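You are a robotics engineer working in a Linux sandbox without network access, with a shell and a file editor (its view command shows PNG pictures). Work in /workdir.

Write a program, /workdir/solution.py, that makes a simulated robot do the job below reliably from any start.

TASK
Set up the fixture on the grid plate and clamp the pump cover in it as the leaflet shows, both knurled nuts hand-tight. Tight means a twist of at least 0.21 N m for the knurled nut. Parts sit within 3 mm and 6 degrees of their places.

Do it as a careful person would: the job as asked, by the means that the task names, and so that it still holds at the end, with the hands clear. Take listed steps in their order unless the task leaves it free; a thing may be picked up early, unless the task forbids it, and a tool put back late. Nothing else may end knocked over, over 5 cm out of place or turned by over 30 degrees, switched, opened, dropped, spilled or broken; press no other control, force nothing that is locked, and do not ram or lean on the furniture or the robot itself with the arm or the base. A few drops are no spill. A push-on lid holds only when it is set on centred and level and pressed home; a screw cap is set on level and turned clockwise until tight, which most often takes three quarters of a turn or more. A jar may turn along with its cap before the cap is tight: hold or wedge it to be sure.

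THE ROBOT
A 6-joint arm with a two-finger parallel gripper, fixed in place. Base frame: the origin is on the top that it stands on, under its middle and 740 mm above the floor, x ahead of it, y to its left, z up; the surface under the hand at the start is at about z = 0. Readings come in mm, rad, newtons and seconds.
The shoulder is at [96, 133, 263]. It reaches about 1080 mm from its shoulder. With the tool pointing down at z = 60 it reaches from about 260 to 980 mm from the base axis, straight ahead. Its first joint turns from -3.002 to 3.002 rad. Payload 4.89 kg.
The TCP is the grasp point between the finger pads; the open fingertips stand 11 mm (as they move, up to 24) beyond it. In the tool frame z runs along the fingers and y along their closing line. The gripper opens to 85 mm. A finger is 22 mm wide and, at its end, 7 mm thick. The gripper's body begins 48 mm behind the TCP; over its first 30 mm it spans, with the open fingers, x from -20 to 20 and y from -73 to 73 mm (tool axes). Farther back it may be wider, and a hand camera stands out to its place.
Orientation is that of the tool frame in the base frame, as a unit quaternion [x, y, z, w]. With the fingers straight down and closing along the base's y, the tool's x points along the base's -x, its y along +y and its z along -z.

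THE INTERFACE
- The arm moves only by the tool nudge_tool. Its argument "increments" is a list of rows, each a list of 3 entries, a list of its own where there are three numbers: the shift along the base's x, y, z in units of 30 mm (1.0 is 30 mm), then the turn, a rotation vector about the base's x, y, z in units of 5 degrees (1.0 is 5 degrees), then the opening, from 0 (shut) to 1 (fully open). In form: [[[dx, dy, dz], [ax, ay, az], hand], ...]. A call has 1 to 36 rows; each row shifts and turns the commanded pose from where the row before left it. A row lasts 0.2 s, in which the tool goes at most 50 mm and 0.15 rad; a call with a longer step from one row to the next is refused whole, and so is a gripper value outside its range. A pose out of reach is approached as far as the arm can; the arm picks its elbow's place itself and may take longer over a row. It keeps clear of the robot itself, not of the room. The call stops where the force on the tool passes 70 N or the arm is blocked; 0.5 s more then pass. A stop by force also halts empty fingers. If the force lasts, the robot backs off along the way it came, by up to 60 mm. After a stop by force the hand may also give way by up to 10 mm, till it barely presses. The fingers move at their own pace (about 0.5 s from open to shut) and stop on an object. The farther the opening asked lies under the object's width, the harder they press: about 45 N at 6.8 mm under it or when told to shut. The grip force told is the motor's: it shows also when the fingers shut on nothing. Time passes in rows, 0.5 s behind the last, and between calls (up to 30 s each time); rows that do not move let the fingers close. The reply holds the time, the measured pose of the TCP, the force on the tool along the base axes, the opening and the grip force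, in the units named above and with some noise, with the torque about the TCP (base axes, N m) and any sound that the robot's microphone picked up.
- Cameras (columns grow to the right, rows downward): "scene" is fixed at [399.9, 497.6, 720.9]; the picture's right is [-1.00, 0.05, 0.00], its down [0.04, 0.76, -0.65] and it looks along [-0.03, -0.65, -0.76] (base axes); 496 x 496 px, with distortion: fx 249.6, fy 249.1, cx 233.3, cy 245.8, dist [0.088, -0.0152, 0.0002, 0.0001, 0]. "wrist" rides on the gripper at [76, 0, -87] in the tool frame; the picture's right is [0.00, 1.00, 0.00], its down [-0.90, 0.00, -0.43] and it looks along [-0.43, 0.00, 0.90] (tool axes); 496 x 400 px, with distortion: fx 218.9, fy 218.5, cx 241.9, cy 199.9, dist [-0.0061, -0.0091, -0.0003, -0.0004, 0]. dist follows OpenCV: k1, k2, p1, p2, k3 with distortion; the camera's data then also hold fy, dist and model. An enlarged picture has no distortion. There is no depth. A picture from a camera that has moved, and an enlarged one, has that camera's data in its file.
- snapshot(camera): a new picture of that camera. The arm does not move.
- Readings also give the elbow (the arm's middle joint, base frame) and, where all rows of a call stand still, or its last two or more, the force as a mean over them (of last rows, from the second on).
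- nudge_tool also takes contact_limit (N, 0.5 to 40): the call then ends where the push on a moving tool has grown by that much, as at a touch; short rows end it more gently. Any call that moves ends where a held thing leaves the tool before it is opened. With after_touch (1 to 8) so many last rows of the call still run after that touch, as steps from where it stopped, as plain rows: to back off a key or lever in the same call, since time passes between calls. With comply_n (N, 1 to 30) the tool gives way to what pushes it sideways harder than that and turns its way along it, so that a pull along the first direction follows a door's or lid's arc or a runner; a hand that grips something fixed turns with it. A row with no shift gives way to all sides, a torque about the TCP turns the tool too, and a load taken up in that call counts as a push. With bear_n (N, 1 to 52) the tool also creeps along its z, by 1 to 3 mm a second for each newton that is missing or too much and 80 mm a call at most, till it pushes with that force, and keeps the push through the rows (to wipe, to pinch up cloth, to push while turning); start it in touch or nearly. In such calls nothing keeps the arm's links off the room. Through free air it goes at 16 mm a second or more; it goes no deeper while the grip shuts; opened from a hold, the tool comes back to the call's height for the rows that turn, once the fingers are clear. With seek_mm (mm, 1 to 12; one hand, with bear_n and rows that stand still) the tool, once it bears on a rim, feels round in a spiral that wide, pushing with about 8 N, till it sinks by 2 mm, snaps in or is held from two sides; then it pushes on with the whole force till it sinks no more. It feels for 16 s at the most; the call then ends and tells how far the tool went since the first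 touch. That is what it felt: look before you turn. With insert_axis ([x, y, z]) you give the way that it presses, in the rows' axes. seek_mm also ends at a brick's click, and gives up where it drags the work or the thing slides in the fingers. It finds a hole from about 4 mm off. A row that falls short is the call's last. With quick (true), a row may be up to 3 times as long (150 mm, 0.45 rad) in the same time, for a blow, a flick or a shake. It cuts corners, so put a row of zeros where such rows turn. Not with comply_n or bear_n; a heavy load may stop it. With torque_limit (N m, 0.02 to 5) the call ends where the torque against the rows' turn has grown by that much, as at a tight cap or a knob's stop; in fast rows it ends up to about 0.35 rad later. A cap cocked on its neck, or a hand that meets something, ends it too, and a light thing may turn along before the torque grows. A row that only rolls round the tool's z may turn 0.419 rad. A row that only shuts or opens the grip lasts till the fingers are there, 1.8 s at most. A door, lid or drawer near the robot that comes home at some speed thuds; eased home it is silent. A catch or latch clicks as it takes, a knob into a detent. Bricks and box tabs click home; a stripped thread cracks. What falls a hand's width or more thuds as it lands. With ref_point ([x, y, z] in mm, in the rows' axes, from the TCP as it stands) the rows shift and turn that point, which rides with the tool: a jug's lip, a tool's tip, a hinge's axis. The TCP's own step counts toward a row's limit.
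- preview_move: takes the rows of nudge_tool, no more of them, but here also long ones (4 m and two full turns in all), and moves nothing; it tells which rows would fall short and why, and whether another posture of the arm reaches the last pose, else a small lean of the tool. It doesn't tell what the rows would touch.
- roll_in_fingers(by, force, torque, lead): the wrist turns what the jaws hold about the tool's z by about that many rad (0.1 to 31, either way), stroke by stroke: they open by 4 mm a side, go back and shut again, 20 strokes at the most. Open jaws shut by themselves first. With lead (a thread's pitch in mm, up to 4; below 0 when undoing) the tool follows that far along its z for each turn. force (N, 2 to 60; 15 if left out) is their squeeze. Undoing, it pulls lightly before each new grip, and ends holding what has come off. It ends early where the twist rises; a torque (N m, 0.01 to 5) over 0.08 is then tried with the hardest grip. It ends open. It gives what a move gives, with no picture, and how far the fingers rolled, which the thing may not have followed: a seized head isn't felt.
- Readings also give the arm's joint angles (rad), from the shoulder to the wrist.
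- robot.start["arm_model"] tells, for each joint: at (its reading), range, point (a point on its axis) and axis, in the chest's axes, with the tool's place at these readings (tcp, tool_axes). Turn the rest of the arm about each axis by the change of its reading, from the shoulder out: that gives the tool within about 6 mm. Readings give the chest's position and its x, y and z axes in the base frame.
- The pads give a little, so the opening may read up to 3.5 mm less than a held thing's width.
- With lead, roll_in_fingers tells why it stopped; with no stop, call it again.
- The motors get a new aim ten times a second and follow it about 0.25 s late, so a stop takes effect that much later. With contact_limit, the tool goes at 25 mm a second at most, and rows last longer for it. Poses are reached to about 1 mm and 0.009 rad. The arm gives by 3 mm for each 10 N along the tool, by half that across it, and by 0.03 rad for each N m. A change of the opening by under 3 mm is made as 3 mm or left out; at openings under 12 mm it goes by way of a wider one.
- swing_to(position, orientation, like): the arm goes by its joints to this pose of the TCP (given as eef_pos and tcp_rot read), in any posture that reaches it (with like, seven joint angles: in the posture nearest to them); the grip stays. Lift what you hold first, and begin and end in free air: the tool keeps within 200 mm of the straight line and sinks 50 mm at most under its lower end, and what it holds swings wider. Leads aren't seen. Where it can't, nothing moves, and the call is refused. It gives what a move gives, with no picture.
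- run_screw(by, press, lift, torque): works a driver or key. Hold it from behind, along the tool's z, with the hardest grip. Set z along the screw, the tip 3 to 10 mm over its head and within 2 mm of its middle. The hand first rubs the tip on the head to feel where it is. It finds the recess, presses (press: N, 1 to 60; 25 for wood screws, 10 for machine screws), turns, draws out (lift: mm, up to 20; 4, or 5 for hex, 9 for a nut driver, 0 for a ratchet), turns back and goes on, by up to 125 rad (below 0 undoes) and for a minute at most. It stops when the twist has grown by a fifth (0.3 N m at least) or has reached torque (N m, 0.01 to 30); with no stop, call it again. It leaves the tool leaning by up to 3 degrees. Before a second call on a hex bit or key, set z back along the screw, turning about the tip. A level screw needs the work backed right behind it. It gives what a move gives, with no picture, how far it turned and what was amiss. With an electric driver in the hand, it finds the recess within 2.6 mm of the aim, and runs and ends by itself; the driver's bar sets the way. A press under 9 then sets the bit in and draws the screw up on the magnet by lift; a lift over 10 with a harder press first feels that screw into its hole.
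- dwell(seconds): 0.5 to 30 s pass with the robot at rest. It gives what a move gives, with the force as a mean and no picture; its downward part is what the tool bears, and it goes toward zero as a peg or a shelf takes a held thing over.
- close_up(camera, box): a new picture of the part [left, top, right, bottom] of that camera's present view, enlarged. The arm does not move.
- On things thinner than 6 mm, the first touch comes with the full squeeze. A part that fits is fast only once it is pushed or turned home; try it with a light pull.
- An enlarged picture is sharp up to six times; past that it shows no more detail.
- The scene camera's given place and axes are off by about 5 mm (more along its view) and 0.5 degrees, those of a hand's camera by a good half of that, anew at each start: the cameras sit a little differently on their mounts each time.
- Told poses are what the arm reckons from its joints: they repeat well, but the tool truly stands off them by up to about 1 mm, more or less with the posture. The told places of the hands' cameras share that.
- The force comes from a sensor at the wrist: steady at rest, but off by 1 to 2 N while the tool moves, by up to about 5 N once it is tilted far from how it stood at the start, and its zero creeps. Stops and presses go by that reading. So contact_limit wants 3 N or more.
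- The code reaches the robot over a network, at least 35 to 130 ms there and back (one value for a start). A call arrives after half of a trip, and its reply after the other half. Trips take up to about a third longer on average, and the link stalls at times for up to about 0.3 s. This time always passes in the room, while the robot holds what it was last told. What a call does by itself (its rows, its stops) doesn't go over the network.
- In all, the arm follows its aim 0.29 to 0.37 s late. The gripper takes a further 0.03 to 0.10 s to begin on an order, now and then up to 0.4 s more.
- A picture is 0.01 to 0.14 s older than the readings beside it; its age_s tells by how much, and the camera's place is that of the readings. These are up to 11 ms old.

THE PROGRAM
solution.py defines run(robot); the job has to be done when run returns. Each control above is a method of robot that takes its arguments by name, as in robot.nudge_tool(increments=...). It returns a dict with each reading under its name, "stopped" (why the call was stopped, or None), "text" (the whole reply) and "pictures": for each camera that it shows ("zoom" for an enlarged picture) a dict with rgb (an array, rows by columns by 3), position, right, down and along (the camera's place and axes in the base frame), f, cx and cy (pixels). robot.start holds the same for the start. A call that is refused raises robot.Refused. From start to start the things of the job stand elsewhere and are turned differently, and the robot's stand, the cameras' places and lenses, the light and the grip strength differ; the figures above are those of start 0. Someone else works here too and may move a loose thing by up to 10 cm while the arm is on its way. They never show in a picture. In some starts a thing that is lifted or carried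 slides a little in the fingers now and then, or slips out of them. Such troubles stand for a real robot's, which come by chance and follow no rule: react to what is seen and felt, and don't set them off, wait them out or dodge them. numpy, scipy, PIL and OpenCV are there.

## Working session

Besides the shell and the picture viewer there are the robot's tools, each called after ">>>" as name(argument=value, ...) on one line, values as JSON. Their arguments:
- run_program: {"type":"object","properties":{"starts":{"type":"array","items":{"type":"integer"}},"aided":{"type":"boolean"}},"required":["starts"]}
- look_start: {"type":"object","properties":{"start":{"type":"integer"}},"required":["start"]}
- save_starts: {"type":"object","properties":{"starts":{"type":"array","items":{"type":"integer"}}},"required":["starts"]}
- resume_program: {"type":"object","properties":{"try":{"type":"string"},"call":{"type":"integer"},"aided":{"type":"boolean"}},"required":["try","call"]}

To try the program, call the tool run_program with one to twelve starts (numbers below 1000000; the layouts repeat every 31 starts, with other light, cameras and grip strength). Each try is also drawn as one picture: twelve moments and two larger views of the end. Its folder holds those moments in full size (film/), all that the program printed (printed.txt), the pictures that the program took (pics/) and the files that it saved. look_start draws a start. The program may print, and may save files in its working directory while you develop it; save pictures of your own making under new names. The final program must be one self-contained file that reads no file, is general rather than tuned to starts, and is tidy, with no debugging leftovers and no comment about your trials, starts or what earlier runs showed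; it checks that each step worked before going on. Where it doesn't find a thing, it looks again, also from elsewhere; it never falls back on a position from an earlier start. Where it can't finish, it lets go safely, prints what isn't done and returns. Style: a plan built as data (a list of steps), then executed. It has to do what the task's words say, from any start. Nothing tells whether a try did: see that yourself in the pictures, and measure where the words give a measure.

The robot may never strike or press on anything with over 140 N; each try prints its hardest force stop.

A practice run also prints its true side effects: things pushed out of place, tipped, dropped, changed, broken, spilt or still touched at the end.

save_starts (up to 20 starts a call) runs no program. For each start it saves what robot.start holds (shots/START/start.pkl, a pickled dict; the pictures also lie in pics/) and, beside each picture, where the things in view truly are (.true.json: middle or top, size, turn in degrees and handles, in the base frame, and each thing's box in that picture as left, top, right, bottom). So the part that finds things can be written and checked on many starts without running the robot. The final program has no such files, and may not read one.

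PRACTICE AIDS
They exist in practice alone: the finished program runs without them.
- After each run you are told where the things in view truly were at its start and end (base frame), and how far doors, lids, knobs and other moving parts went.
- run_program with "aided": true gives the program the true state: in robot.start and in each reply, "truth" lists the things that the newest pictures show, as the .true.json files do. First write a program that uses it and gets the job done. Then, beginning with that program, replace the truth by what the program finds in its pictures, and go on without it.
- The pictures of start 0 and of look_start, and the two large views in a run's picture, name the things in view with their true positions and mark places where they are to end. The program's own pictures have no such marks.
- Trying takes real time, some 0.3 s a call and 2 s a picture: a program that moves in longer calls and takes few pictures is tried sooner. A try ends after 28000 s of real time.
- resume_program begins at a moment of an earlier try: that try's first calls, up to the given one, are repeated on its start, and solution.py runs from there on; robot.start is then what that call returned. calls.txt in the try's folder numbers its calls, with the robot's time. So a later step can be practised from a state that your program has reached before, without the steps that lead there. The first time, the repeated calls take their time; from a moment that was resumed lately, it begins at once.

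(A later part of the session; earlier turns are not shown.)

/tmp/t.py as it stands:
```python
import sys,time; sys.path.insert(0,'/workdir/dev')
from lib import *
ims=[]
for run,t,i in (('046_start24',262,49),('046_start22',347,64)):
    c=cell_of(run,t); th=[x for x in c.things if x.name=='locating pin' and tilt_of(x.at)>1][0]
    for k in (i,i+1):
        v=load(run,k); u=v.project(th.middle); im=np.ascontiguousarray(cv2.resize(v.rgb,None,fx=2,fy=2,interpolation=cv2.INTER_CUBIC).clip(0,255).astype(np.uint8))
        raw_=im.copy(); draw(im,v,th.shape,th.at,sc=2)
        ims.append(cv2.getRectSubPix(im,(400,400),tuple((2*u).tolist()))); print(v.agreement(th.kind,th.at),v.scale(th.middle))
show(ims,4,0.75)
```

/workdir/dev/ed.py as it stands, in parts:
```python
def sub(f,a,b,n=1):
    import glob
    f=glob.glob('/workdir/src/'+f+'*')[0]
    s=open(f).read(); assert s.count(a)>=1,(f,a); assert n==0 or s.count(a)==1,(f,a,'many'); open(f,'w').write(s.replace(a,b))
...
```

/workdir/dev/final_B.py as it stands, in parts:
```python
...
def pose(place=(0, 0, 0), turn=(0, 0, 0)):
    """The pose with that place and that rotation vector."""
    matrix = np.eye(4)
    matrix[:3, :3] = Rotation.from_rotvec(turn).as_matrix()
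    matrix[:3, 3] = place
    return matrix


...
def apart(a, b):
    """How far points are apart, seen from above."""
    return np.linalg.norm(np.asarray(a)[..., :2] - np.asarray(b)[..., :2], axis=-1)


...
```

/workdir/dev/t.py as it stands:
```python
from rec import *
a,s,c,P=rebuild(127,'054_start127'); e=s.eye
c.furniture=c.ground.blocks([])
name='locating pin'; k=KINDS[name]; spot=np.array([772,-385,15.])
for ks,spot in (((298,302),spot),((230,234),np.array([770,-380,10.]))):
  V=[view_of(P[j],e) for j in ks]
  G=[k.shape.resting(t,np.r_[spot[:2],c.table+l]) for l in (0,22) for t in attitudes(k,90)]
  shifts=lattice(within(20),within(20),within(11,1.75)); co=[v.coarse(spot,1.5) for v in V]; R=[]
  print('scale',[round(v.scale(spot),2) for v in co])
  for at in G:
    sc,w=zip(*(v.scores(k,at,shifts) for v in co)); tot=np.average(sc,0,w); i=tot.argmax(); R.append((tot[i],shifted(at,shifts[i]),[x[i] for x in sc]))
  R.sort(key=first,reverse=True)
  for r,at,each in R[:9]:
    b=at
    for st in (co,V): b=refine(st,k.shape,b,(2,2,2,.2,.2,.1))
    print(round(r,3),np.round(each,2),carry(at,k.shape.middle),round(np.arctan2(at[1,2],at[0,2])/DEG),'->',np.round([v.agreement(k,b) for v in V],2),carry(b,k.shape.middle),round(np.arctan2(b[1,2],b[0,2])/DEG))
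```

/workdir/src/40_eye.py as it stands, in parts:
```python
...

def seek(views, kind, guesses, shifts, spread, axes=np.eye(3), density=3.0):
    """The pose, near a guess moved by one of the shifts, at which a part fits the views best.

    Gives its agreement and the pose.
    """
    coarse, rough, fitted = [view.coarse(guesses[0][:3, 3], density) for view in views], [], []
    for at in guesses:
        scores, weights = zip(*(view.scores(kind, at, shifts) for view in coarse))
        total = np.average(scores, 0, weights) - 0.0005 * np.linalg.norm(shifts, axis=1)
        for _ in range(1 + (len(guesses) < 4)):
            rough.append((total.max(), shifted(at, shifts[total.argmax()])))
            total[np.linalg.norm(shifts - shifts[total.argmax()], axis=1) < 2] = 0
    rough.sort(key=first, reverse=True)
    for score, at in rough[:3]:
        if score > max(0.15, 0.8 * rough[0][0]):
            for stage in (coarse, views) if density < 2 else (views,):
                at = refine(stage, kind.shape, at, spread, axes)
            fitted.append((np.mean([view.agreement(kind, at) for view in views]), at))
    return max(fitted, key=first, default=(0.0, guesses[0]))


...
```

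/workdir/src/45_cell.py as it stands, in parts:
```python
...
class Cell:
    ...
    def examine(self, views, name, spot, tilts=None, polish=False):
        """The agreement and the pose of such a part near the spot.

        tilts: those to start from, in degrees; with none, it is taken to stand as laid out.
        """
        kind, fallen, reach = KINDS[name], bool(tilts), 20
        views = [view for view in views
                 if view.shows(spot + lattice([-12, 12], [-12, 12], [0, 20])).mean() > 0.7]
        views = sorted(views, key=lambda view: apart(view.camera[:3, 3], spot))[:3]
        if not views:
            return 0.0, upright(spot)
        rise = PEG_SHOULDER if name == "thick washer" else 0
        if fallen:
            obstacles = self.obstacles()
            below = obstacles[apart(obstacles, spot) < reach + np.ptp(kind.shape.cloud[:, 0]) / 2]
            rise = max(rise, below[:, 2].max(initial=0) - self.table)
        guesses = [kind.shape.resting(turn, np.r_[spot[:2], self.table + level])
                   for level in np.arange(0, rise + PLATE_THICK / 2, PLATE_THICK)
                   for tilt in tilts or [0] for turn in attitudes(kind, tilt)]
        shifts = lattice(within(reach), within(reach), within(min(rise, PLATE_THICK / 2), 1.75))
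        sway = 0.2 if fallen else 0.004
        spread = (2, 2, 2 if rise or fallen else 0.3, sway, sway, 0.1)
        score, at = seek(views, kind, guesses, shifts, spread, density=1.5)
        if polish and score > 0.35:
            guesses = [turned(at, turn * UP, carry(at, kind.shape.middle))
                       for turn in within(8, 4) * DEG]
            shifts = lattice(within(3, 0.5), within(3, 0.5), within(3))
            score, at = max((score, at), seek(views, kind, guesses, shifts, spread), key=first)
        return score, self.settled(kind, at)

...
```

```bash
cd /workdir && cat src/50_job.py
```

```text
# ---------------------------------------------------------------- looking

GLIMPSED = 0.38  # the agreement, in a survey, from which a part is worth a closer look
SEEN = 0.5  # that from which it counts as seen
CLEAR = 0.75  # and that from which there is no doubt of it
ASIDES = (0, 0.15, -0.15)  # each new survey is turned by the next of these


class Scout:
    """Takes the hand from place to place, and finds things with its camera."""

    def __init__(self, arm):
        self.arm, self.eye, self.cell = arm, Eye(arm), None
        self.stations, self.views, self.inspected = [], [], []
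        self.asides = cycle(reversed(ASIDES))

    def bearing(self, point):
        return np.arctan2(*(point - self.arm.base)[1::-1])

    def route(self, goal, opening, load=None):
        """Poses from above the tool to above goal, if need be by way of the plate; or none."""
        arm, room, hub = self.arm, Room(self.arm, self.cell), self.cell.plate[:3, 3] + 220 * UP
        for stops in ([arm.at, goal], [arm.at, hand_pose(hub, self.bearing(hub)), goal]):
            legs = [room.way(a, b, opening, load) for a, b in zip(stops, stops[1:])]
            if all(legs) and arm.allows(sum(legs, []) + [goal]):
                return sum(legs, [])
        return []

    def prober(self, patience):
        """A test whether there is a way to a pose, which gives up after so many noes.

        It does not ask again about a pose that has the wrist and the camera where a barred
        one has them.
        """
        barred = []

        def has_way(tool, opening):
            marks = carry(tool, [-self.arm.reach * UP, self.eye.mount[:3, 3]])
            if len(barred) >= patience or any(
                    (np.linalg.norm(marks - other, axis=1) < (40, 100)).all() for other in barred):
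                return False
            if self.route(tool, opening):
                return True
            barred.append(marks)
            return False

        return has_way

    def travel(self, goal, opening=None, load=None):
        """Up, across and down to goal. Tells whether there was a way."""
        arm = self.arm
        poses = self.route(goal, max(opening or 0, arm.opening), load)
        if poses:
            if poses[0][2, 3] > arm.at[2, 3] + 1:
                arm.go(poses[0], stride=15 if load else 40)
            arm.follow(poses[1:], opening)
            if poses[-1][2, 3] > goal[2, 3] + 1:
                arm.go(goal, stride=20)
        return bool(poses)

    def view(self, points, margin, yaw, distance, slant, patience=100):
        """A view of the points from about that side, distance and slant."""
        room, has_way = Room(self.arm, self.cell), self.prober(patience)
        middle = np.atleast_2d(points).mean(0)
        options = product((0, 0.25, 0.6), within(165, 15) * DEG, within(40, 10) * DEG)
        for farther, turn, lean in sorted(options, key=lambda option: np.abs(option) @ (2, 1, 2)):
            tool = self.eye.stand(middle, yaw + turn, distance * (1 + farther), slant * DEG, lean)
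            if (self.arm.has_play(tool) and room.gap(tool, FULL_OPENING, under=20) > 20
                    and abs(self.arm.posture(tool).roll) < 2.7
                    and has_way(tool, FULL_OPENING) and self.travel(tool, FULL_OPENING)):
                return self.eye.look(points, margin)
        raise Trouble("there is no place to look from")

    def pair(self, points, margin, distance, slant):
        """Two views of the points from different sides."""
        bearing = self.bearing(np.atleast_2d(points).mean(0))
        side = 1 if wrap(yaw_of(self.arm.at) + np.pi - bearing) > 0 else -1
        return [self.view(points, margin, bearing + turn * DEG, distance, slant)
                for turn in (55 * side, -55 * side)]

    # -- the workplace

    def explore(self, aside):
        """Find the plate, the leaflet and the parts, and fit the camera to the plate.

        aside: by how much the places to look from are turned.
        """
        self.cell, self.eye.correction = None, np.eye(4)
        self.cell = cell = Cell(self.find_plate(aside))
        self.lay_out_stations(aside)
        for reach, enough in ((500, 0.75), (800, 0.55)):
            self.survey(reach)
            leaflet, share = Ground(self.views, cell.plate).leaflet()
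            if DEBUG: say('leaflet', pp(leaflet), share)
            if share > enough:
                break
        else:
            raise Trouble("the leaflet was not found")
        cell.leaflet = carry(leaflet, LEAFLET)
        self.measure_plate(aside)
        self.identify(self.views, fallen=False)
        if cell.missing():
            self.survey(800)
            self.identify(self.views, fallen=False)
        cell.ground = Ground(self.views, cell.plate)
        cell.furnish()
        if cell.missing():
            self.identify(self.views, fallen=True)
            self.sweep()
            cell.furnish()

    def find_plate(self, aside):
        """The plate's rough pose, but for a half turn, from views high over the table."""
        arm, eye = self.arm, self.eye
        arm.go(shifted(arm.at, UP * max(400 - arm.at[2, 3], 1)), FULL_OPENING)
        for bearing in np.radians([-15, -65, 35, -115, 85]) + aside:
            spot = carry(upright(arm.base * (1, 1, 0), bearing), (440, 0, 0))
            tool = eye.stand(spot, bearing, 500)
            if not arm.allows(arm.path(tool)):
                continue
            arm.go(tool)
            plate, share = find_grid(eye.shoot((0, 0), (eye.size[0], CLEAR_ROWS)), PLATE_THICK)
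            if share > 0.3:
                arm.go(eye.stand(plate[:3, 3], self.bearing(plate[:3, 3]), 420, 3 * DEG))
                view = eye.look(plate[:3, 3], 200)
                plate, share = find_grid(view, PLATE_THICK)
                if DEBUG: say('grid', share, pp(plate))
                if share > 0.6:
                    eye.take_table_colour(view, plate)
                    return plate
        raise Trouble("the grid plate was not found")

    def lay_out_stations(self, aside):
        """Places to survey, to and fro on arcs round the robot."""
        base = np.r_[self.arm.base[:2], self.cell.table]
        ahead = self.bearing(self.cell.plate[:3, 3]) + aside
        self.stations = [carry(upright(base, ahead + side * turn), (radius, 0, 0))
                         for radius, side in ((330, 1), (590, -1), (850, 1))
                         for turn in within(1.7, 270 / (radius + 60))]
        self.views = []

    def survey(self, reach):
        """Add views of the stations that are left within that reach of the plate."""
        distances = apart(np.reshape(self.stations, (-1, 3)), self.cell.plate[:3, 3])
        for station in [s for s, distance in zip(self.stations, distances) if distance < reach]:
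            with suppress(Trouble):
                self.views.append(self.view(station, 195, self.bearing(station), 440, 3, 15))
        self.stations = [s for s, distance in zip(self.stations, distances) if distance >= reach]

    def measure_plate(self, aside):
        """Feel the plate's height, fit it and the camera to views, and find its front."""
        arm, cell, plate = self.arm, self.cell, self.cell.plate
        ahead = self.bearing(plate[:3, 3])
        views, marks = [], {}
        yaws = yaw_of(plate) + aside + np.arange(4) * np.pi / 2
        for yaw in sorted(yaws, key=lambda yaw: wrap(yaw - ahead)):
            views.append(self.view(carry(plate, GRID), 12, yaw, 250, 8))
            side = -round(np.sin(yaw - yaw_of(plate)))
            if side:
                face = lattice([-70, 70], [65 * side, 30 * side], [-20, 0])
                marks[side] = self.view(carry(plate, face), 12, yaw, 290, 34)
        touch = hand_pose(carry(plate, (20, 20, fingertip(0))), ahead)
        if not self.travel(shifted(touch, 40 * UP), 1):
            raise Trouble("there is no free way to the plate")
        arm.go(shifted(touch, 12 * UP), 0)
        if arm.go(shifted(touch, -10 * UP), stride=1.5, contact_limit=5):
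            raise Trouble("the plate's top was not felt")
        top = arm.at[2, 3] - fingertip(0)
        arm.go(shifted(touch, 60 * UP))
        plate, share = self.eye.calibrate(views + list(marks.values()), plate, top)
        band = lattice(within(45, 0.4), [65], within(4, 0.4) - 11).reshape(-1, 21, 3)
        lettering = {side: view.detail(carry(plate, band * (1, side, 1)))
                     for side, view in marks.items()}
        if DEBUG: say('calibrated', pp(plate), share, pp(self.eye.correction)); say('label', np.array([lettering[1], lettering[-1]]) * 100)
        if share < 0.7 or max(lettering.values()) < 2 * min(lettering.values()):
            raise Trouble("the plate's holes or its label could not be made out")
        cell.plate = plate @ upright((0, 0, 0), np.pi * (lettering[1] > lettering[-1]))

    # -- the parts

    def sightings(self, views, fallen, spots):
        """Missing parts that seem to be at the spots, or else where their colour is, best first."""
        cell, found = self.cell, []
        least = GLIMPSED if views is self.views else SEEN
        for name in cell.missing():
            kind = KINDS[name]
            tilts = kind.rests[:1 if kind.repeat else None] if fallen else None
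            for spot in cell.blobs(views, name) if spots is None else spots:
                score, at = cell.examine(views, name, spot, tilts)
                thing = Thing(name, at)
                if fallen and spots is None and cell.ground.is_new(spot, kind.colour):
                    found.append((score + 1, thing if score > CLEAR else Thing(name, pose(spot))))
                elif score > least and cell.is_free(thing, 10 if fallen else 2.5):
                    found.append((score, thing))
        found = [(score, thing) for score, thing in found if apart(thing.middle, self.arm.base) > 170]
        return sorted(found, key=first, reverse=True)

    def identify(self, views, fallen, spots=None):
        """Take in the missing parts that the views show, looking closely where there is doubt."""
        cell, most_looks = self.cell, len(self.inspected) + 5
        while missing := cell.missing():
            sightings = self.sightings(views, fallen, spots)
            for score, thing in sightings:
                if (thing.name not in cell.missing() or not (fallen or cell.is_free(thing))
                        or any(apart(thing.middle, spot) < 8 for spot in self.inspected)):
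                    continue
                doubtful = fallen or score < CLEAR or any(
                    other.name != thing.name and rival > score - 0.15
                    and apart(other.middle, thing.middle) < 12 for rival, other in sightings)
                if DEBUG: say('sighting', thing.name, score, thing.middle, tilt_of(thing.at) / DEG, bool(doubtful))
                if not doubtful:
                    cell.things.append(thing)
                elif len(self.inspected) < most_looks:
                    self.inspected.append(thing.middle)
                    with suppress(Trouble):
                        cell.things += self.inspect(thing)
            if cell.missing() == missing:
                break

    def inspect(self, sighted):
        """The missing part that two close views show where one was sighted, as a list."""
        cell, spot, fits = self.cell, sighted.middle, []
        views = self.pair(spot, 28 + np.ptp(sighted.shape.cloud, axis=0).max() / 2, 200, 22)
        names = [name for name in cell.missing() if KINDS[name].colour == sighted.kind.colour]
        for stage in range(3):
            for name in names:
                kind = KINDS[name]
                slants = [(12, 24), range(36, kind.rests[-1] or 50, 14)]
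                slants = slants if kind.repeat else [range(15, 180, 25), []]
                for tilt in [kind.rests, *slants][stage]:
                    score, at = cell.examine(views, name, spot, [tilt], polish=True)
                    if cell.is_free(Thing(name, at)):
                        fits.append((score, Thing(name, at)))
            score, thing = max(fits, key=first, default=(0, None))
            if score > CLEAR:
                break
        if DEBUG: say('  inspect', views[0].index, [(t.name[-3:], round(float(s), 2), round(tilt_of(t.at) / DEG)) for s, t in sorted(fits, key=first)[-4:]])
        if DEBUG: thing and tell(views[0].eye, thing)
        return [thing] if score > SEEN + 0.06 else []

    def search(self, lead):
        """Look for the missing parts round the lead, then on the plate, then everywhere."""
        cell, self.inspected = self.cell, []
        lead = cell.plate[:3, 3] if lead is None else lead
        views = self.pair(np.r_[lead[:2], cell.table], 170, 380, 10)
        self.identify(views, fallen=True)
        spots = np.r_[lead[:2], cell.table + 10] + lattice(within(90, 30), within(90, 30), [0])
        self.identify(views, True, [spot for spot in spots if apart(spot, lead) < 1
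                                    or apart(cell.furniture, spot).min(initial=np.inf) < 8])
        if cell.missing():
            views = self.pair(carry(cell.plate, GRID), 45, 300, 12)
            self.identify(views, fallen=True)
            spots = carry(cell.plate, lattice(within(160, 40), within(60, 30), [10]))
            self.identify(views, True, spots)
        self.sweep()

    def sweep(self):
        """Survey the table anew, from other places than last time, while parts are missing."""
        if self.cell.missing():
            self.lay_out_stations(next(self.asides))
        for reach in (500, 800):
            if self.cell.missing():
                self.survey(reach)
                self.identify(self.views, fallen=True)

    def locate(self, thing, views=None, reach=7):
        """How well the thing shows at about its place, and its pose, from where the hand is."""
        views = views or [self.eye.look(thing.cloud, reach + 3)]
        lying = np.sin(tilt_of(thing.at)) > 0.2
        turns = within(8, 4) * DEG if thing.kind.repeat or lying else [0]
        guesses = [turned(thing.at, turn * UP, thing.middle) for turn in turns]
        score, at = seek(views, thing.kind, guesses, lattice(*2 * [within(reach, 0.5)], [0]),
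                         (2, 2, 0.2, 0.003, 0.003, 0.05))
        if DEBUG: say('locate', thing.name, views[0].index, score, at[:3, 3] - thing.at[:3, 3]); tell(self.eye, Thing(thing.name, at))
        return score, at


# ---------------------------------------------------------------- handling

NUT_START = 7.5  # how far over its seat a nut stands before it is turned
HOVER = 22  # how far over the fixture a part is looked at before it goes in


class Load(Thing):
    """A part in the fingers.

    held is its pose in the tool's frame, and shown the pose that fits the pictures of it there.
    """

    def __init__(self, thing, width, view):
        super().__init__(thing.name, thing.at)
        self.width = width
        self.held = inverse(view.tool) @ thing.at
< truncated lines 294-361 >
...s trouble:
                print(f"Looking round: {trouble}")
        raise Trouble("the workplace could not be made out")

    def recover(self):
        """Free the hand, find what has gone astray, and check what was done before."""
        with suppress(Trouble):
            self.let_go()
            if DEBUG: save_state(self, 'R')
            if self.cell.missing():
                self.scout.search(self.lead)
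            if not self.cell.missing():
                self.review()

    def attempt(self, step):
        """Take one part as far towards the step's seat as one grasp can."""
        if DEBUG: say('=====', step.kind, step.seat, self.arm.state['time']); save_state(self, 'A')
        seat = self.seat(step)
        things = sorted((thing for thing in self.cell.things
                         if thing.name == step.kind and thing not in self.done.values()),
                        key=lambda thing: apart(thing.middle, seat.place))
        if not things:
            raise Trouble("it was not found")
        if step.action != "screw" and self.is_seated(things[0], seat):
            self.done[step] = things[0]
            return
        grasp = self.choose(step, things)
        self.lead = grasp.thing.middle
        self.tried.append(grasp.thing.at @ grasp.hold)
        self.approach(grasp)
        self.grip(grasp)
        if not grasp.goal.is_seat:
            self.set_down([grasp.goal])
            self.scout.search(self.lead)
            return
        at = self.insert(step, seat)
        if step.action == "screw":
            self.tighten(at)
        if step.action == "press":
            self.press()
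        thing = self.release(at)
        score, thing.at = self.scout.locate(thing)
        if score < 0.8 * SEEN or not self.is_seated(thing, seat):
            raise Trouble("it is not seen in its seat")
        self.cell.things.append(thing)
        self.done[step], self.tried = thing, []

    # -- choices

    def seat(self, step):
        repeat, plate = KINDS[step.kind].repeat, self.cell.plate
        yaws = np.arange(0, 2 * np.pi, repeat) if repeat else ROUND
        return Goal(carry(plate, step.seat), yaw_of(plate) + step.yaw + yaws, 0, True)

    @staticmethod
    def is_seated(thing, seat, above=2.0):
        """Whether the thing stands on the seat's axis, at most that far above it."""
        askew = np.abs(wrap(seat.yaws - yaw_of(thing.at))).min() * bool(thing.kind.repeat)
        return (apart(thing.at[:3, 3], seat.place) < 2.5 and thing.at[2, 3] < seat.place[2] + above
                and max(tilt_of(thing.at), askew) < 4 * DEG)

    def clearings(self, near, tilts):
        """Goals on free parts of the table; a lying part is to lie across the arm's way."""
        scout = self.scout
        spots = (spot for spot in self.cell.ground.clearings(self.cell.things, self.arm.base, near)
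                 if scout.route(hand_pose(spot + 40 * UP, scout.bearing(spot)), FULL_OPENING))
        for tilt, spot in product(tilts, islice(spots, 3)):
            crosswise = np.add.outer((np.pi / 2, -np.pi / 2), within(0.3, 0.3)).ravel()
            yaws = scout.bearing(spot) + crosswise if 45 < tilt < 135 else ROUND
            yield Goal(spot, yaws, tilt * DEG, False)

    def choose(self, step, things):
        """A grasp that takes one of the things to its seat, or else makes it easier to take."""
        kind, seat = KINDS[step.kind], self.seat(step)
        has_shank = step.seat[2] < 0
        rooms = [Room(self.arm, self.cell, thing) for thing in things]
        has_way = self.scout.prober(200)

        def allowed(tool, opening):
            is_new = all(np.abs(tool - other)[:3].dot((10, 10, 10, 0.2)).max() > 4
                         for other in self.tried)
            return is_new and has_way(tool, opening)

        for thing, room in zip(things, rooms):
            if tilt_of(thing.at) < (135 if has_shank else 45) * DEG:
                if grasp := room.grasp(thing, kind.grips, seat, allowed, step.action != "fit"):
                    return grasp
        for thing, room in zip(things, rooms):
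            tilt = tilt_of(thing.at) / DEG
            tilts = [rest for rest in (kind.rests[1:] if has_shank else (0, 55, *kind.rests[1:]))
                     if tilt - 135 < rest < tilt + 30]
            grips = kind.grips + (kind.spare if 45 < tilt < 135 else [])
            goals = list(self.clearings((thing.middle + seat.place) / 2, tilts))
            stopovers = room.stopovers(thing, goals, seat, self.scout.prober(40))
            for goal in chain(stopovers if has_shank else [], goals):
                if grasp := room.grasp(thing, grips, goal, allowed):
                    return grasp
        self.rake(things[0])
        raise Trouble("there was no way to take hold of it")

    # -- moves

    def backed_off(self, tool, thing):
        """The tool's pose drawn back till the fingertips are clear of the thing."""
        local = carry(inverse(tool), thing.cloud)
        nearest = local[np.abs(local[:, 0]) < 25, 2].min()
        return tool @ pose((nearest - fingertip(0) - 12) * UP)

    def approach(self, grasp):
        """Bring the hand over the thing, and see exactly where that stands."""
        thing = grasp.thing
        if DEBUG: say('grasp', thing.name, 'lean', 180 - tilt_of(thing.at @ grasp.hold) / DEG, 'tip', carry(grasp.hold, fingertip(grasp.width) * UP), 'open', grasp.opening, grasp.goal.place, grasp.goal.tilt / DEG)
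        if not self.scout.travel(self.backed_off(thing.at @ grasp.hold, thing), grasp.opening):
            raise Trouble("there is no free way to it")
        for _ in range(3):
            score, at = self.scout.locate(thing)
            if score < SEEN:
                break
            moved, thing.at = apart(at[:3, 3], thing.at[:3, 3]), at
            if moved < 2:
                return
            self.arm.go(self.backed_off(at @ grasp.hold, thing))
        self.cell.things.remove(thing)
        raise Trouble("it is not where it was last seen")

    def rake(self, thing):
        """Press the shut fingers on a thing that can't be gripped, and draw it into the open."""
        arm, self.tried = self.arm, []
        tool, way = Room(arm, self.cell, thing).raking(thing)
        is_over = tool is not None and self.scout.travel(shifted(tool, 30 * UP), 1)
        if DEBUG: say('rake', thing.name, is_over and pp(tool), way)
        self.cell.things.remove(thing)
        self.lead = thing.middle
        if is_over:
            if not arm.go(shifted(tool, -6 * UP), 0, stride=2.5, contact_limit=4):
                arm.go(shifted(arm.at, way), stride=2, bear_n=5)
            arm.go(shifted(arm.at, 30 * UP), stride=4)

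    def grip(self, grasp):
        """Close the fingers on the thing, and check that they hold it."""
        arm, thing = self.arm, grasp.thing
        tool = thing.at @ grasp.hold
        arm.aim(self.backed_off(tool, thing), 1.0)
        self.cell.things.remove(thing)
        if not arm.go(tool, stride=5, contact_limit=6):
            if np.linalg.norm(arm.at[:3, 3] - tool[:3, 3]) > 4:
                raise Trouble("the fingers met something on their way to it")
            arm.go(shifted(arm.at, UP))
        arm.still(2, 0)
        view = self.scout.eye.look(thing.cloud, 8)
        score, thing.at = self.scout.locate(thing, [view], 4)
        if abs(arm.opening - grasp.width + 1) > 3 or score < 0.8 * SEEN:
            raise Trouble("the fingers did not close on it")
        self.load = Load(thing, grasp.width, view)

    def bring(self, goals, height):
        """Carry the load to that height over the first goal that suits it; gives its pose there."""
        load, hold, room = self.load, inverse(self.load.held), Room(self.arm, self.cell)
        for goal in goals:
            _, at = room.placing(load.kind, hold, load.width, goal, self.arm.at)
            if at is not None and self.scout.travel(shifted(at @ hold, height * UP), load=load):
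                return at
        raise Trouble("there is no room to put it down as it is held")

    def line_up(self, step, at):
        """See how the load lies in the fingers, and bring it just over its pose in the seat."""
        arm, load = self.arm, self.load
        if arm.opening < load.width / 2:
            raise Trouble("it has slipped out of the fingers")
        view = self.scout.eye.look(carry(arm.at @ load.held, load.shape.cloud), 12)
        slid, turn = load.follow(view)
        if slid > 9 or turn > 20 * DEG or step.action == "screw" and not load.is_straight:
            raise Trouble("it has slid too far in the fingers")
        arm.aim(shifted(at @ inverse(load.held), (load.kind.entry + 3) * UP), 0.6)

    def lower(self, step, at):
        """Lower the load to its pose in the seat, feeling for that. Tells whether it got there."""
        arm, load, is_nut = self.arm, self.load, step.action == "screw"
        tool = at @ inverse(load.held)
        end = NUT_START if is_nut else max(shortfall(load.kind, inverse(load.held), load.width), 0)
        if arm.at[2, 3] > tool[2, 3] + end - 3:
            arm.go(shifted(tool, (end - 4) * UP), stride=2, contact_limit=8)
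        felt = ""
        if is_nut or arm.at[2, 3] > tool[2, 3] + end + 1.5:
            felt = arm.still(2, bear_n=12, seek_mm=4, insert_axis=[0, 0, -1])["stopped"] or ""
        if DEBUG: say('depth', (arm.at - tool)[:3, 3], 'end', end)
        above = arm.at[2, 3] - tool[2, 3] - end
        return above < 1.5 and (not is_nut or above > -3.5 and "sank" in felt)

    def insert(self, step, seat):
        """Take the load into its seat, unless it has already entered it; gives its pose there."""
        arm, load, entry = self.arm, self.load, self.load.kind.entry
        if self.is_seated(load, seat, entry):
            at = shifted(load.at, (seat.place - load.at[:3, 3]) * UP)
        else:
            at = self.bring([seat], entry + HOVER)
            self.line_up(step, at)
        for tries_left in (2, 1, 0):
            if self.lower(step, at):
                return at
            rise = at[2, 3] + entry + HOVER - (arm.at @ load.held)[2, 3]
            if not arm.go(shifted(arm.at, rise * UP), stride=4, contact_limit=20):
                self.load = None
                raise Trouble("it has jammed on its way in")
            if tries_left:
                self.line_up(step, at)
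        raise Trouble("it does not go into its seat")

    def press(self):
        """Press the load home with a yielding wrist, so that no pin stays cocked under it."""
        for _ in range(2):
            self.arm.still(5, bear_n=16, comply_n=1, insert_axis=[0, 0, -1])
        if self.arm.state["contact_force"][2] < 8:
            raise Trouble("it does not bear on its supports")

    def tighten(self, at):
        """Run the nut down till the twist asked for is reached; undo it if it binds too early."""
        arm, load, self.load = self.arm, self.load, None
        for _ in range(5):
            stopped = arm.call("roll_in_fingers", by=31, force=20, torque=TIGHT,
                               lead=THREAD_PITCH)["stopped"] or ""
            left = (arm.at @ load.held)[2, 3] - at[2, 3]
            if DEBUG: say('left', left)
            if stopped or left < -5.5:
                break
        if "torque asked" in stopped and left < NUT_START / 2:
            self.load = load
            return
        if arm.opening > load.width / 2:
            arm.call("roll_in_fingers", by=-31, force=30, lead=-THREAD_PITCH)
            self.load = load if abs(arm.opening - load.width) < 3 else None
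        raise Trouble("it did not run down tight")

    def set_down(self, goals):
        """Put the load on the table. As it may topple there, it has to be found anew."""
        at = self.bring(goals, 20)
        self.arm.go(shifted(at @ inverse(self.load.held), -8 * UP), stride=2.5, contact_limit=5)
        self.release(at)

    def release(self, at):
        """Open the fingers and draw them back from the load, which has that pose."""
        thing, opening = Thing(self.load.name, at), self.load.width + 8
        self.load, self.lead = None, at[:3, 3]
        self.arm.still(1, opening)
        self.arm.go(self.backed_off(self.arm.at, thing), stride=10)
        return thing

    def let_go(self):
        """After a trouble: put down what is still held, and lift the hand clear."""
        arm, load = self.arm, self.load
        if arm.grip < FULL_OPENING:
            self.lead = arm.at[:3, 3]
        if load and arm.opening > 4:
            try:
                self.set_down(self.clearings(self.lead, load.kind.rests))
            except Trouble:
                if self.load and arm.opening > 4:
                    below = shifted(arm.at, (self.cell.table - arm.at[2, 3]) * UP)
                    arm.go(below, stride=4, contact_limit=5)
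                self.lead = arm.at[:3, 3]
        self.load = None
        if arm.grip < arm.opening or arm.opening < 4:
            arm.still(1, arm.opening + 8)
        if arm.at[2, 3] < 150 or not arm.has_play(arm.at):
            clear = shifted(arm.at @ pose(-25 * UP), 25 * UP)
            options = [shifted(clear, way * arm.outward(clear)) for way in (0, -20, 20, -40, -60)]
            arm.go(next(filter(arm.has_play, options), clear), stride=10)

    def review(self):
        """Check the fitted parts that lie open to view. Tells whether all are in their seats."""
        uncovered = [step for step, thing in self.done.items() if not any(
            other.middle[2] > thing.middle[2] and apart(other.cloud, thing.middle).min() < 8
            for other in self.cell.things)]
        bearing = self.scout.bearing(self.cell.plate[:3, 3])
        for turn in (0, 1.2, -1.2):
            if uncovered:
                points = np.concatenate([self.done[step].cloud for step in uncovered])
                box = lattice(*zip(points.min(0), points.max(0)))
                view = self.scout.view(box, 12, bearing + turn, 260, 10)
                for step in uncovered[:]:
                    score, at = self.scout.locate(self.done[step], [view], 4)
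                    if score > SEEN and self.is_seated(Thing(step.kind, at), self.seat(step)):
                        uncovered.remove(step)
        for step in uncovered:
            print(f"{step.kind}: it has left its seat")
            self.cell.things.remove(self.done.pop(step))
        return not uncovered


def run(robot):
    """Do the job, or as much of it as can be done, and end with the hand clear."""
    job = Job(robot)
    try:
        job.work()
    except Trouble as trouble:
        print(f"Stopped: {trouble}")
    try:
        if job.cell:
            job.let_go()
    except Trouble as trouble:
        print(f"The hand could not be lifted clear: {trouble}")
    for step in PLAN:
        if step not in job.done:
            print(f"Not done: {step.action} the {step.kind} at {step.seat[:2]}")
    if len(job.done) == len(PLAN):
        print("The fixture is set up and the cover is clamped.")
```

```bash
cd /workdir && sed -n 290,365p src/50_job.py && cat src/20_things.py
```

```text
    def __init__(self, thing, width, view):
        super().__init__(thing.name, thing.at)
        self.width = width
        self.held = inverse(view.tool) @ thing.at
        self.score, self.shown = self._fit(view, [self.held], 1)

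    def _fit(self, view, guesses, reach):
        axes = view.tool[:3, :3]
        shifts = lattice(within(2 * reach, 0.5), within(1, 0.5), within(reach, 0.5)) @ axes.T
        spread = (2, 0.5, 2, 0.02, 0.06, 0.04 if self.kind.repeat else 0.02)
        guesses = [view.tool @ held for held in guesses]
        score, at = seek([view], self.kind, guesses, shifts, spread, axes)
        return score, inverse(view.tool) @ at

    def follow(self, view):
        """Find and give how far the part has slid and turned since the last view."""
        score, shown = view.agreement(self.kind, view.tool @ self.shown), self.shown
        grip = (fingertip(self.width) - 6) * UP
        if score < self.score - 0.08:
            spins = within(12, 4) * DEG if self.kind.repeat else [0]
            guesses = [shifted(turned(shown @ pose(turn=spin * UP), (0, pitch, 0), grip), sag * UP)
                       for sag, pitch, spin in product((0, 8, 16), within(16, 8) * DEG, spins)]
            fits = [(score + 0.05, shown), self._fit(view, [shown], 2), self._fit(view, guesses, 4)]
            merits = [fit - 0.004 * np.linalg.norm(held - shown) for fit, held in fits]
            score, shown = fits[np.argmax(merits)]
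        if DEBUG: say('in hand', view.index, score, 'was', self.score, carry(shown, self.shape.middle) - carry(self.shown, self.shape.middle), np.degrees(rotvec(shown @ inverse(self.shown))))
        if score < 0.8 * SEEN:
            raise Trouble(f"the {self.name} can't be made out in the fingers")
        slide = shown @ inverse(self.shown)
        self.held, self.shown = slide @ self.held, shown
        if DEBUG: tell(view.eye, Thing(self.name, view.tool @ self.held))
        return np.linalg.norm(carry(slide, grip) - grip), np.linalg.norm(rotvec(slide))

    @property
    def is_straight(self):
        off_axis = apart(carry(self.held, self.shape.middle), UP)
        return -self.held[2, 2] > np.cos(3 * DEG) and off_axis < 2.5


class Job:
    """Carries out the plan's steps, and keeps track of those that are done."""

    def __init__(self, robot):
        self.arm = Arm(robot)
        self.scout = Scout(self.arm)
        self.done, self.load, self.lead, self.tried = {}, None, None, []

    @property
    def cell(self):
        return self.scout.cell

    def work(self):
        """Try the first step that is not done, till all are done and seen to be so."""
        self.prepare()
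        attempts = Counter()
        while len(self.done) < len(PLAN) or not self.review():
            step = next(step for step in PLAN if step not in self.done)
            attempts[step] += 1
            if attempts[step] > ATTEMPTS or self.arm.state["time"] > TIME_ALLOWED:
                raise Trouble(f"the {step.kind} gives too much trouble")
            try:
                self.attempt(step)
            except Trouble as trouble:
                print(f"{step.kind}: {trouble}")
                if DEBUG: say('TROUBLE', trouble)
                self.recover()

    def prepare(self):
        for aside in ASIDES:
            try:
                return self.scout.explore(aside)
            except Trouble as trouble:
                print(f"Looking round: {trouble}")
        raise Trouble("the workplace could not be made out")

    def recover(self):
# ---------------------------------------------------------------- the things

PLATE_THICK = 22
STUD_TOP = 55
THREAD_PITCH = 1.25
STUDS = [(-80, 0, 0), (80, 0, 0)]
GRID = np.array([(x, y, 0) for x in range(-120, 121, 40) for y in (-40, 0, 40)
                 if (x, y, 0) not in STUDS], float)
GRID_RIMS = np.concatenate([ring(hole - depth * UP, radius) for hole in GRID
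                            for radius, depth in ((6.2, 0.9), (7.1, 0))])
PLATE = Shape(slab=(octagon(145, 65, 4), -PLATE_THICK, 0))
PLATE_TABS = Shape(slab=(octagon(166, 12, 1), -PLATE_THICK, -10))
STUD = Shape([(7.5, 0), (7.5, 6), (4, 6), (4, STUD_TOP - 2), (3, STUD_TOP)])
RACK_HEIGHT = 22
PEG_SHOULDER = 14  # the washers wait on pegs
PEG = Shape([(7, 0), (7, PEG_SHOULDER), (3.2, PEG_SHOULDER), (3.2, 20)])
STRIP = Shape(slab=(octagon(54, 15, 1), 0, 5))  # it carries the two pegs
LEAFLET_WIDTH = 420  # a tent card, with its origin in the middle of its front foot
LEAFLET = np.array([(x, y, z) for x in within(LEAFLET_WIDTH / 2, 15) for foot in (0, 193)
                    for y, z in np.linspace((foot, 0), (150, 265), 21)])

ROUND = np.arange(24) * 15 * DEG
LEANS = within(145, 5) * DEG

# A way to pinch a part, in its frame: the width there, the points midway between the
# fingers' contacts, and the turns that the tool may have.
Grip = namedtuple("Grip", "width contact turns")


def across(width, low, high, x=0, yaws=ROUND):
    """A grip on the sides, between two heights."""
    return Grip(width, lattice([x], [0], np.arange(low, high, 0.5) + 0.25),
                [hand_pose((0, 0, 0), yaw, lean) for yaw in yaws for lean in LEANS])


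def endwise(length):
    """A grip on the top and the bottom of a part that has fallen on its side."""
    return Grip(length, lattice(within(2, 0.5), [0], [length / 2]),
                [upright((0, 0, 0), yaw) @ pose(turn=(side * np.pi / 2, 0, 0))
                 for yaw in ROUND for side in (1, -1)])


# floor: the least height of the fingertips when it stands; entry: how far over its seat it
# meets the fixture; rests: the tilts at which it can lie, in degrees; repeat: the turn after
# which it looks the same (0 for round parts); spare: grips that only serve to move it.
Kind = namedtuple("Kind", "shape colour floor entry rests repeat grips spare")

KINDS = {
    "rest pad": Kind(
        Shape([(4.5, 0), (5.5, 1.2), (5.5, 14), (10, 14), (10, 27), (9, 28)]),
        "grey", floor=16.5, entry=14, rests=(0, 90, 180, 72), repeat=0,
        grips=[across(20, 14, 27)], spare=[across(11, 1, 13), endwise(28)]),
    "locating pin": Kind(
        Shape([(4.7, 0), (5.9, 1.5), (5.9, 14), (10, 14), (10, 28), (5, 28), (5, 37), (3.3, 40)]),
        "brass", floor=16.5, entry=14, rests=(0, 90), repeat=0,
        grips=[across(20, 14, 28)], spare=[across(11.8, 1, 13), across(10, 29, 37), endwise(40)]),
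    "heel post": Kind(
        Shape([(4.5, 0), (5.4, 1.2), (5.4, 14), (10, 14), (10, 42), (4, 42), (4, 48), (2.3, 51)]),
        "red", floor=17, entry=14, rests=(0, 90), repeat=0,
        grips=[across(20, 14, 42)], spare=[across(10.8, 1, 13), endwise(51)]),
    "datum ball": Kind(
        Shape([(4.9, 0), (5.9, 1.2), (5.9, 14), (9, 14), (9, 24), (3.9, 24), (3.9, 35)],
              ball=(8, 42)),
        "grey", floor=16, entry=14, rests=(0, 93), repeat=0,
        grips=[across(18, 14, 24)], spare=[across(11.8, 1, 13), across(16, 40, 44), endwise(50)]),
    "pump cover": Kind(
        Shape([(21, 14), (21, 33), (20, 34), (11.4, 34)], (octagon(55, 55, 8), 0, 14),
              [(40, 40, 5.3, 14), (-40, -40, 5.3, 14), (40, -40, 3.2, 14), (-40, 40, 3.2, 14)]),
        "grey", floor=16.5, entry=12, rests=(0,), repeat=np.pi,
        grips=[across(42, 14, 33)], spare=[]),
    "clamp strap": Kind(
        Shape(slab=([(-46, -12), (32, -12), (46, -6), (46, 6), (32, 12), (-46, 12)], 0, 12),
              holes=[(6, 0, 4.7, 12), (-34, 0, 4.7, 12)]),
        "blue", floor=2.5, entry=STUD_TOP - 28, rests=(0, 90), repeat=2 * np.pi,
        grips=[across(24, 0, 12, x, (0, np.pi)) for x in (0, -16, 16, -32)], spare=[endwise(12)]),
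    "thick washer": Kind(
        Shape([(11, 0), (11, 5.4), (10.4, 6)], holes=[(0, 0, 4.25, 6)], chamfer=0.6),
        "grey", floor=0.8, entry=STUD_TOP - 40, rests=(0, 90), repeat=0,
        grips=[across(22, 0, 6)], spare=[endwise(6)]),
    "knurled nut": Kind(
        Shape([(5, 0), (8.3, 0), (9, 0.7), (9, 6.1), (15.1, 6.1), (15.8, 6.9), (15.8, 17.2),
               (15.2, 18)], holes=[(0, 0, 4.25, 18)], chamfer=0.3),
        "grey", floor=4.5, entry=STUD_TOP - 46, rests=(0, 42, 90, 180), repeat=0,
        grips=[across(31.5, 6, 17.5)], spare=[endwise(18)]),
}


class Thing:
    """A part, where it was last seen."""

    def __init__(self, name, at):
        self.name, self.kind, self.shape, self.at = name, KINDS[name], KINDS[name].shape, at

    @property
    def middle(self):
        return carry(self.at, self.shape.middle)

    @property
    def cloud(self):
        return carry(self.at, self.shape.cloud)
```

```bash
cd /workdir/dev && time python3 t.py; cat lib.py; cat inject.py; cat resume.py; nproc
```

```text
scale [np.float64(1.36), np.float64(1.37)]
0.456 [0.49 0.42] [ 773.  -388.    16.8] 75 -> [0.48 0.32] [ 772.57 -386.79   18.14] 70
0.456 [0.5  0.41] [ 768.  -385.    20.3] 60 -> [0.41 0.33] [ 769.23 -384.46   20.3 ] 58
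0.446 [0.5  0.39] [ 773.  -387.    20.3] -105 -> [0.37 0.33] [ 772.92 -387.81   20.62] -108
0.446 [0.48 0.41] [ 771.  -386.    20.3] -120 -> [0.42 0.39] [ 771.39 -386.75   20.07] -118
0.442 [0.44 0.45] [ 763.  -392.    42.3] -105 -> [0.22 0.39] [ 762.21 -390.78   43.95] -108
0.442 [0.49 0.4 ] [ 767.  -383.    20.3] 45 -> [0.31 0.33] [ 767.97 -383.99   21.17] 50
0.44 [0.47 0.4 ] [ 772.  -389.    21.3] 75 -> [0.45 0.32] [ 771.72 -387.78   21.61] 74
0.439 [0.47 0.41] [ 768.   -383.     18.55] -135 -> [0.4  0.36] [ 769.35 -384.87   17.14] -130
0.437 [0.45 0.42] [ 761.  -389.    31.8] -15 -> [0.72 0.73] [ 761.27 -388.88   32.44] -17
scale [np.float64(1.1), np.float64(1.17)]
0.516 [0.55 0.47] [ 768.   -385.     18.55] -135 -> [0.64 0.59] [ 770.38 -385.7    15.63] -126
0.515 [0.56 0.48] [ 771.   -386.     11.55] -120 -> [0.71 0.56] [ 772.43 -385.76   10.22] -123
0.51 [0.55 0.47] [ 768.   -386.     23.05] 60 -> [0.59 0.55] [ 770.51 -386.91   23.43] 68
0.505 [0.53 0.48] [ 775.  -387.    13.3] -105 -> [0.63 0.55] [ 775.53 -387.17   10.92] -108
0.501 [0.53 0.47] [ 766.   -385.     23.05] -135 -> [0.64 0.62] [ 769.53 -386.18   19.34] -125
0.499 [0.56 0.44] [ 769.  -386.    16.8] 60 -> [0.61 0.53] [ 770.14 -386.01   19.63] 61
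0.486 [0.51 0.47] [ 761.  -389.    31.8] -15 -> [0.65 0.61] [ 762.61 -388.45   30.04] -21
0.479 [0.52 0.44] [ 764.   -390.     26.55] 165 -> [0.66 0.49] [ 764.48 -388.09   24.67] 165
0.476 [0.54 0.39] [ 765.  -384.    21.3] 45 -> [0.7  0.55] [ 769.1  -385.57   18.54] 56
import glob,pickle,os,sys,types
import numpy as np
np.set_printoptions(suppress=True,precision=2,linewidth=170)
exec(''.join(open(f).read() for f in sorted(glob.glob('/workdir/src/[0-9]*.py'))))
def log(*a): print(*[np.round(np.float64(x), 2).tolist() if isinstance(x, (np.ndarray, float, np.floating)) else x for x in a])
say=log
RUNS=['009_start0']+[f'010_start{k}' for k in range(1,8)]
def raw(run,i): return pickle.load(open(f'/workdir/runs/{run}/view{i:03d}.pkl','rb'))
def nviews(run): return len(glob.glob(f'/workdir/runs/{run}/view*.pkl'))
_eyes={}
def eye_of(run):
    if run not in _eyes:
        d=raw(run,nviews(run)-1); e=Eye.__new__(Eye); e.mount,e.correction=d['mount'],d['corr']; _eyes[run]=e; e.take_table_colour(load(run,1),plate_of(run))
    return _eyes[run]
def load(run,i):
    d=raw(run,i); v=View(d["pic"],eye_of(run),d.get("tool",camera_pose(d["pic"])@inverse(d["mount"])),d["opening"]); v.truth=d['truth']; v.index=i; return v
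def plate_of(run):
    L=open(f'/workdir/runs/{run}/log.txt').read().split('\n')
    p=eval([l for l in L if l.startswith('calibrated')][0].split('calibrated ')[1].split(']')[0]+']')
    T=upright(p[:3],np.radians(p[5]))
    m=[l for l in L if l.startswith('label')]
    if m:
        m=eval(m[0][6:])
        if m[0]>m[1]: T=T@upright((0,0,0),np.pi)
    return T
def survey(run): return [v for v in (load(run,i) for i in range(8,14)) if v.camera[2,3]>400]
def show(ims,nc,sc=1,out='/workdir/dev/m.png'):
    h=max(a.shape[0] for a in ims); w=max(a.shape[1] for a in ims)
    nr=-(-len(ims)//nc); im=np.zeros((nr*h,nc*w,3),np.uint8)
    for i,a in enumerate(ims): im[i//nc*h:i//nc*h+a.shape[0],i%nc*w:i%nc*w+a.shape[1]]=np.clip(a,0,255)
    cv2.imwrite(out,cv2.resize(im[:,:,::-1],None,fx=sc,fy=sc,interpolation=cv2.INTER_CUBIC if sc>1 else cv2.INTER_AREA))
def draw(im,view,shape,at,col=(255,0,255),sc=1):
    for u,v in view.project(carry(at,view.outline(shape,at)[:,0])): cv2.circle(im,(int((u+.5)*sc),int((v+.5)*sc)),0 if sc<2 else 1,col,-1)
def cell_of(run,t):
    f=min(glob.glob(f'/workdir/runs/{run}/state*.pkl'),key=lambda f:abs(float(f[-11:-4])-t))
    S=pickle.load(open(f,'rb')); c=Cell.__new__(Cell); vars(c).update(S['cell']); c.things=[Thing(*x) for x in S['things']]
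    g=Ground.__new__(Ground); vars(g).update(pickle.load(open(f'/workdir/runs/{run}/ground.pkl','rb'))); c.ground=g
    e=Eye.__new__(Eye); vars(e).update(S['eye']); _eyes[run]=e
    return c
_cell_of=cell_of; _grounds={}
def cell_of(run,t):
    c=_cell_of(run,t)
    if not hasattr(c.ground,'patches'):
        if run not in _grounds: _grounds[run]=Ground([v for v in (load(run,i) for i in range(2,29)) if v.camera[2,3]>420 and raw(run,v.index)['time']<100],c.plate)
        c.ground=_grounds[run]
    return c
def job_of(run,t):
    f=min(glob.glob(f'/workdir/runs/{run}/state*.pkl'),key=lambda f:abs(float(f[-11:-4])-t)); S=pickle.load(open(f,'rb'))
    j=Job.__new__(Job); j.arm=Arm.__new__(Arm); vars(j.arm).update(S['arm']); j.scout=Scout.__new__(Scout); j.scout.arm=j.arm; j.scout.cell=cell_of(run,t)
    j.done={PLAN[i]:j.cell.things[k] for i,k in S['done']}; j.tried=[]; j.load=None
    j.arm.state=dict(eef_pos=[600,-100,200],tcp_rot=[0,1,0,0],opening=85); j.arm.allows=lambda p:True
    return j


# ---- practice harness: drop parts at random points of the carry
_follow, _attempt, _ctx = Arm.follow, Job.attempt, {}
def _att(self, step):
    if 'rng' not in _ctx:
        _ctx['rng'] = np.random.default_rng(int(abs(self.cell.plate[0, 3] * 10)) + INJECT_SEED); _ctx['seen'] = set()
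    _ctx['job'] = self
    _ctx['drop'] = step not in _ctx['seen'] and _ctx['rng'].random() < INJECT_P
    _ctx['seen'].add(step)
    return _attempt(self, step)
def _fol(self, poses, opening=None, **guard):
    if _ctx.get('drop') and _ctx['job'].load and not guard and len(poses) > 4 and apart(poses[0][:3, 3], poses[-1][:3, 3]) > 30:
        _ctx['drop'] = False
        k = int(_ctx['rng'].random() ** 1.5 * (len(poses) - 2)); w = self.opening
        rows = []
        for i, (a, b) in enumerate(zip([self.at] + poses, poses[:k + 2])):
            self.grip = 0 if i < k else w + 6
            rows += [self._row(a, b, 2)] * 2 if np.linalg.norm(rotvec(b @ inverse(a))) > .145 else [self._row(a, b)]
        for i in range(0, len(rows), 36): self.call('nudge_tool', increments=rows[i:i + 36])
        self.still(1, 0)
        raise Trouble('dropped on purpose %d/%d' % (k, len(poses)))
    return _follow(self, poses, opening, **guard)
Job.attempt, Arm.follow = _att, _fol
# usage: python dev/resume.py RUN statefile  -> appends a loader to solution.py, prints the call number
import sys,pickle,base64,zlib,re
sys.path.insert(0,'/workdir/dev')
from lib import cell_of
run,f=sys.argv[1:3]
t=float(re.search(r'_([\d.]+)\.pkl',f).group(1))
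S=pickle.load(open(f'/workdir/runs/{run}/{f}','rb')); S['ground']=dict(vars(cell_of(run,t).ground)); S['ground'].pop('cells'); S['tag']=f[5]
print('call',[l.split()[0] for l in open(f'/workdir/runs/{run}/calls.txt') if re.match(r'\d+ [\d.]+ s',l) and float(l.split()[1])<=t+.01 and 'close_up' not in l][-1])
open('/workdir/solution.py','a').write('''

import base64, zlib
_S = _pk.loads(zlib.decompress(base64.b64decode(%r)))
def _init(self, robot):
    new = lambda c, d: (lambda o: (vars(o).update(d), o)[1])(c.__new__(c))
    self.arm = new(Arm, dict(_S['arm'], robot=robot, state=robot.start))
    cell = new(Cell, dict(_S['cell'], things=[Thing(*t) for t in _S['things']]))
    steps = within(680, 4)
    cell.ground = new(Ground, dict(_S['ground'], cells=(cell.plate[:3, 3] + lattice(steps, steps, [-PLATE_THICK])).reshape(len(steps), len(steps), 3)))
    self.scout = new(Scout, dict(arm=self.arm, eye=new(Eye, dict(_S['eye'], arm=self.arm)), cell=cell, stations=[], views=[], inspected=[], asides=cycle(ASIDES)))
    self.prepare = (lambda: self.scout.search(self.lead)) if _S['tag'] == 'R' and cell.missing() else (lambda: None)
    self.done = {PLAN[i]: cell.things[j] for i, j in _S['done']}
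    self.load, self.lead, self.tried = None, _S['lead'], []
Job.__init__ = _init
''' % base64.b64encode(zlib.compress(pickle.dumps(S))).decode())
2
real	0m6.432s
user	0m6.562s
sys	0m0.409s
```

```bash
cd /workdir && cat dev/ed.py && cat > dev/e.py <<'EOF'
from ed import *
sub('40','''def seek(views, kind, guesses, shifts, spread, axes=np.eye(3), density=3.0):
    """The pose, near a guess moved by one of the shifts, at which a part fits the views best.

    Gives its agreement and the pose.
    """''','''def seek(views, kind, guesses, shifts, spread, axes=np.eye(3), density=3.0, shortlist=3):
    """The pose, near a guess moved by one of the shifts, at which a part fits the views best.

    A shortlist of rough fits is refined. Gives the best one's agreement and pose.
    """''')
sub('40','in rough[:3]:','in rough[:shortlist]:')
sub('48','''        score, at = seek(views, kind, guesses, shifts, spread, density=1.5)
''','''        score, at = seek(views, kind, guesses, shifts, spread, density=1.5,
                         shortlist=16 if polish else 3)
''')
sub('50','''        found = [(score, thing) for score, thing in found if apart(thing.middle, self.arm.base) > 170]
        return sorted(found, key=first, reverse=True)
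''','''        found.sort(key=first, reverse=True)
        return [(score, thing) for score, thing in found if apart(thing.middle, self.arm.base) > 170]
''')
EOF
cd dev && python3 e.py; cd ..; grep -n "shortlist" src/*.py; awk 'length>100 && !/DEBUG/ {print FILENAME": "FNR}' src/*.py
```

```text
def sub(f,a,b,n=1):
    import glob
    f=glob.glob('/workdir/src/'+f+'*')[0]
    s=open(f).read(); assert s.count(a)>=1,(f,a); assert n==0 or s.count(a)==1,(f,a,'many'); open(f,'w').write(s.replace(a,b))
def between(f,a,b,new):
    import glob
    f=glob.glob('/workdir/src/'+f+'*')[0]
    s=open(f).read(); i=s.index(a); j=s.index(b,i+1) if b else len(s); open(f,'w').write(s[:i]+new+s[j:])
src/40_eye.py:239:def seek(views, kind, guesses, shifts, spread, axes=np.eye(3), density=3.0, shortlist=3):
src/40_eye.py:242:    A shortlist of rough fits is refined. Gives the best one's agreement and pose.
src/40_eye.py:252:    for score, at in rough[:shortlist]:
src/05_debug.py: 7
src/05_debug.py: 10
src/05_debug.py: 18
src/05_debug.py: 29
src/30_arm.py: 79
src/50_job.py: 195Traceback (most recent call last):
  File "/workdir/dev/e.py", line 12, in <module>
    sub('48','''        score, at = seek(views, kind, guesses, shifts, spread, density=1.5)
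    ~~~^^^^^^^^^^^^^^^^^^^^^^^^^^^^^^^^^^^^^^^^^^^^^^^^^^^^^^^^^^^^^^^^^^^^^^^^^^^^^^^^^^^^
    ''','''        score, at = seek(views, kind, guesses, shifts, spread, density=1.5,
    ^^^^^^^^^^^^^^^^^^^^^^^^^^^^^^^^^^^^^^^^^^^^^^^^^^^^^^^^^^^^^^^^^^^^^^^^^^^^^^^^^^
                             shortlist=16 if polish else 3)
                             ^^^^^^^^^^^^^^^^^^^^^^^^^^^^^^
    ''')
    ^^^^
  File "/workdir/dev/ed.py", line 4, in sub
    s=open(f).read(); assert s.count(a)>=1,(f,a); assert n==0 or s.count(a)==1,(f,a,'many'); open(f,'w').write(s.replace(a,b))
                             ^^^^^^^^^^^^^
AssertionError: ('/workdir/src/48_room.py', '        score, at = seek(views, kind, guesses, shifts, spread, density=1.5)\n')
```

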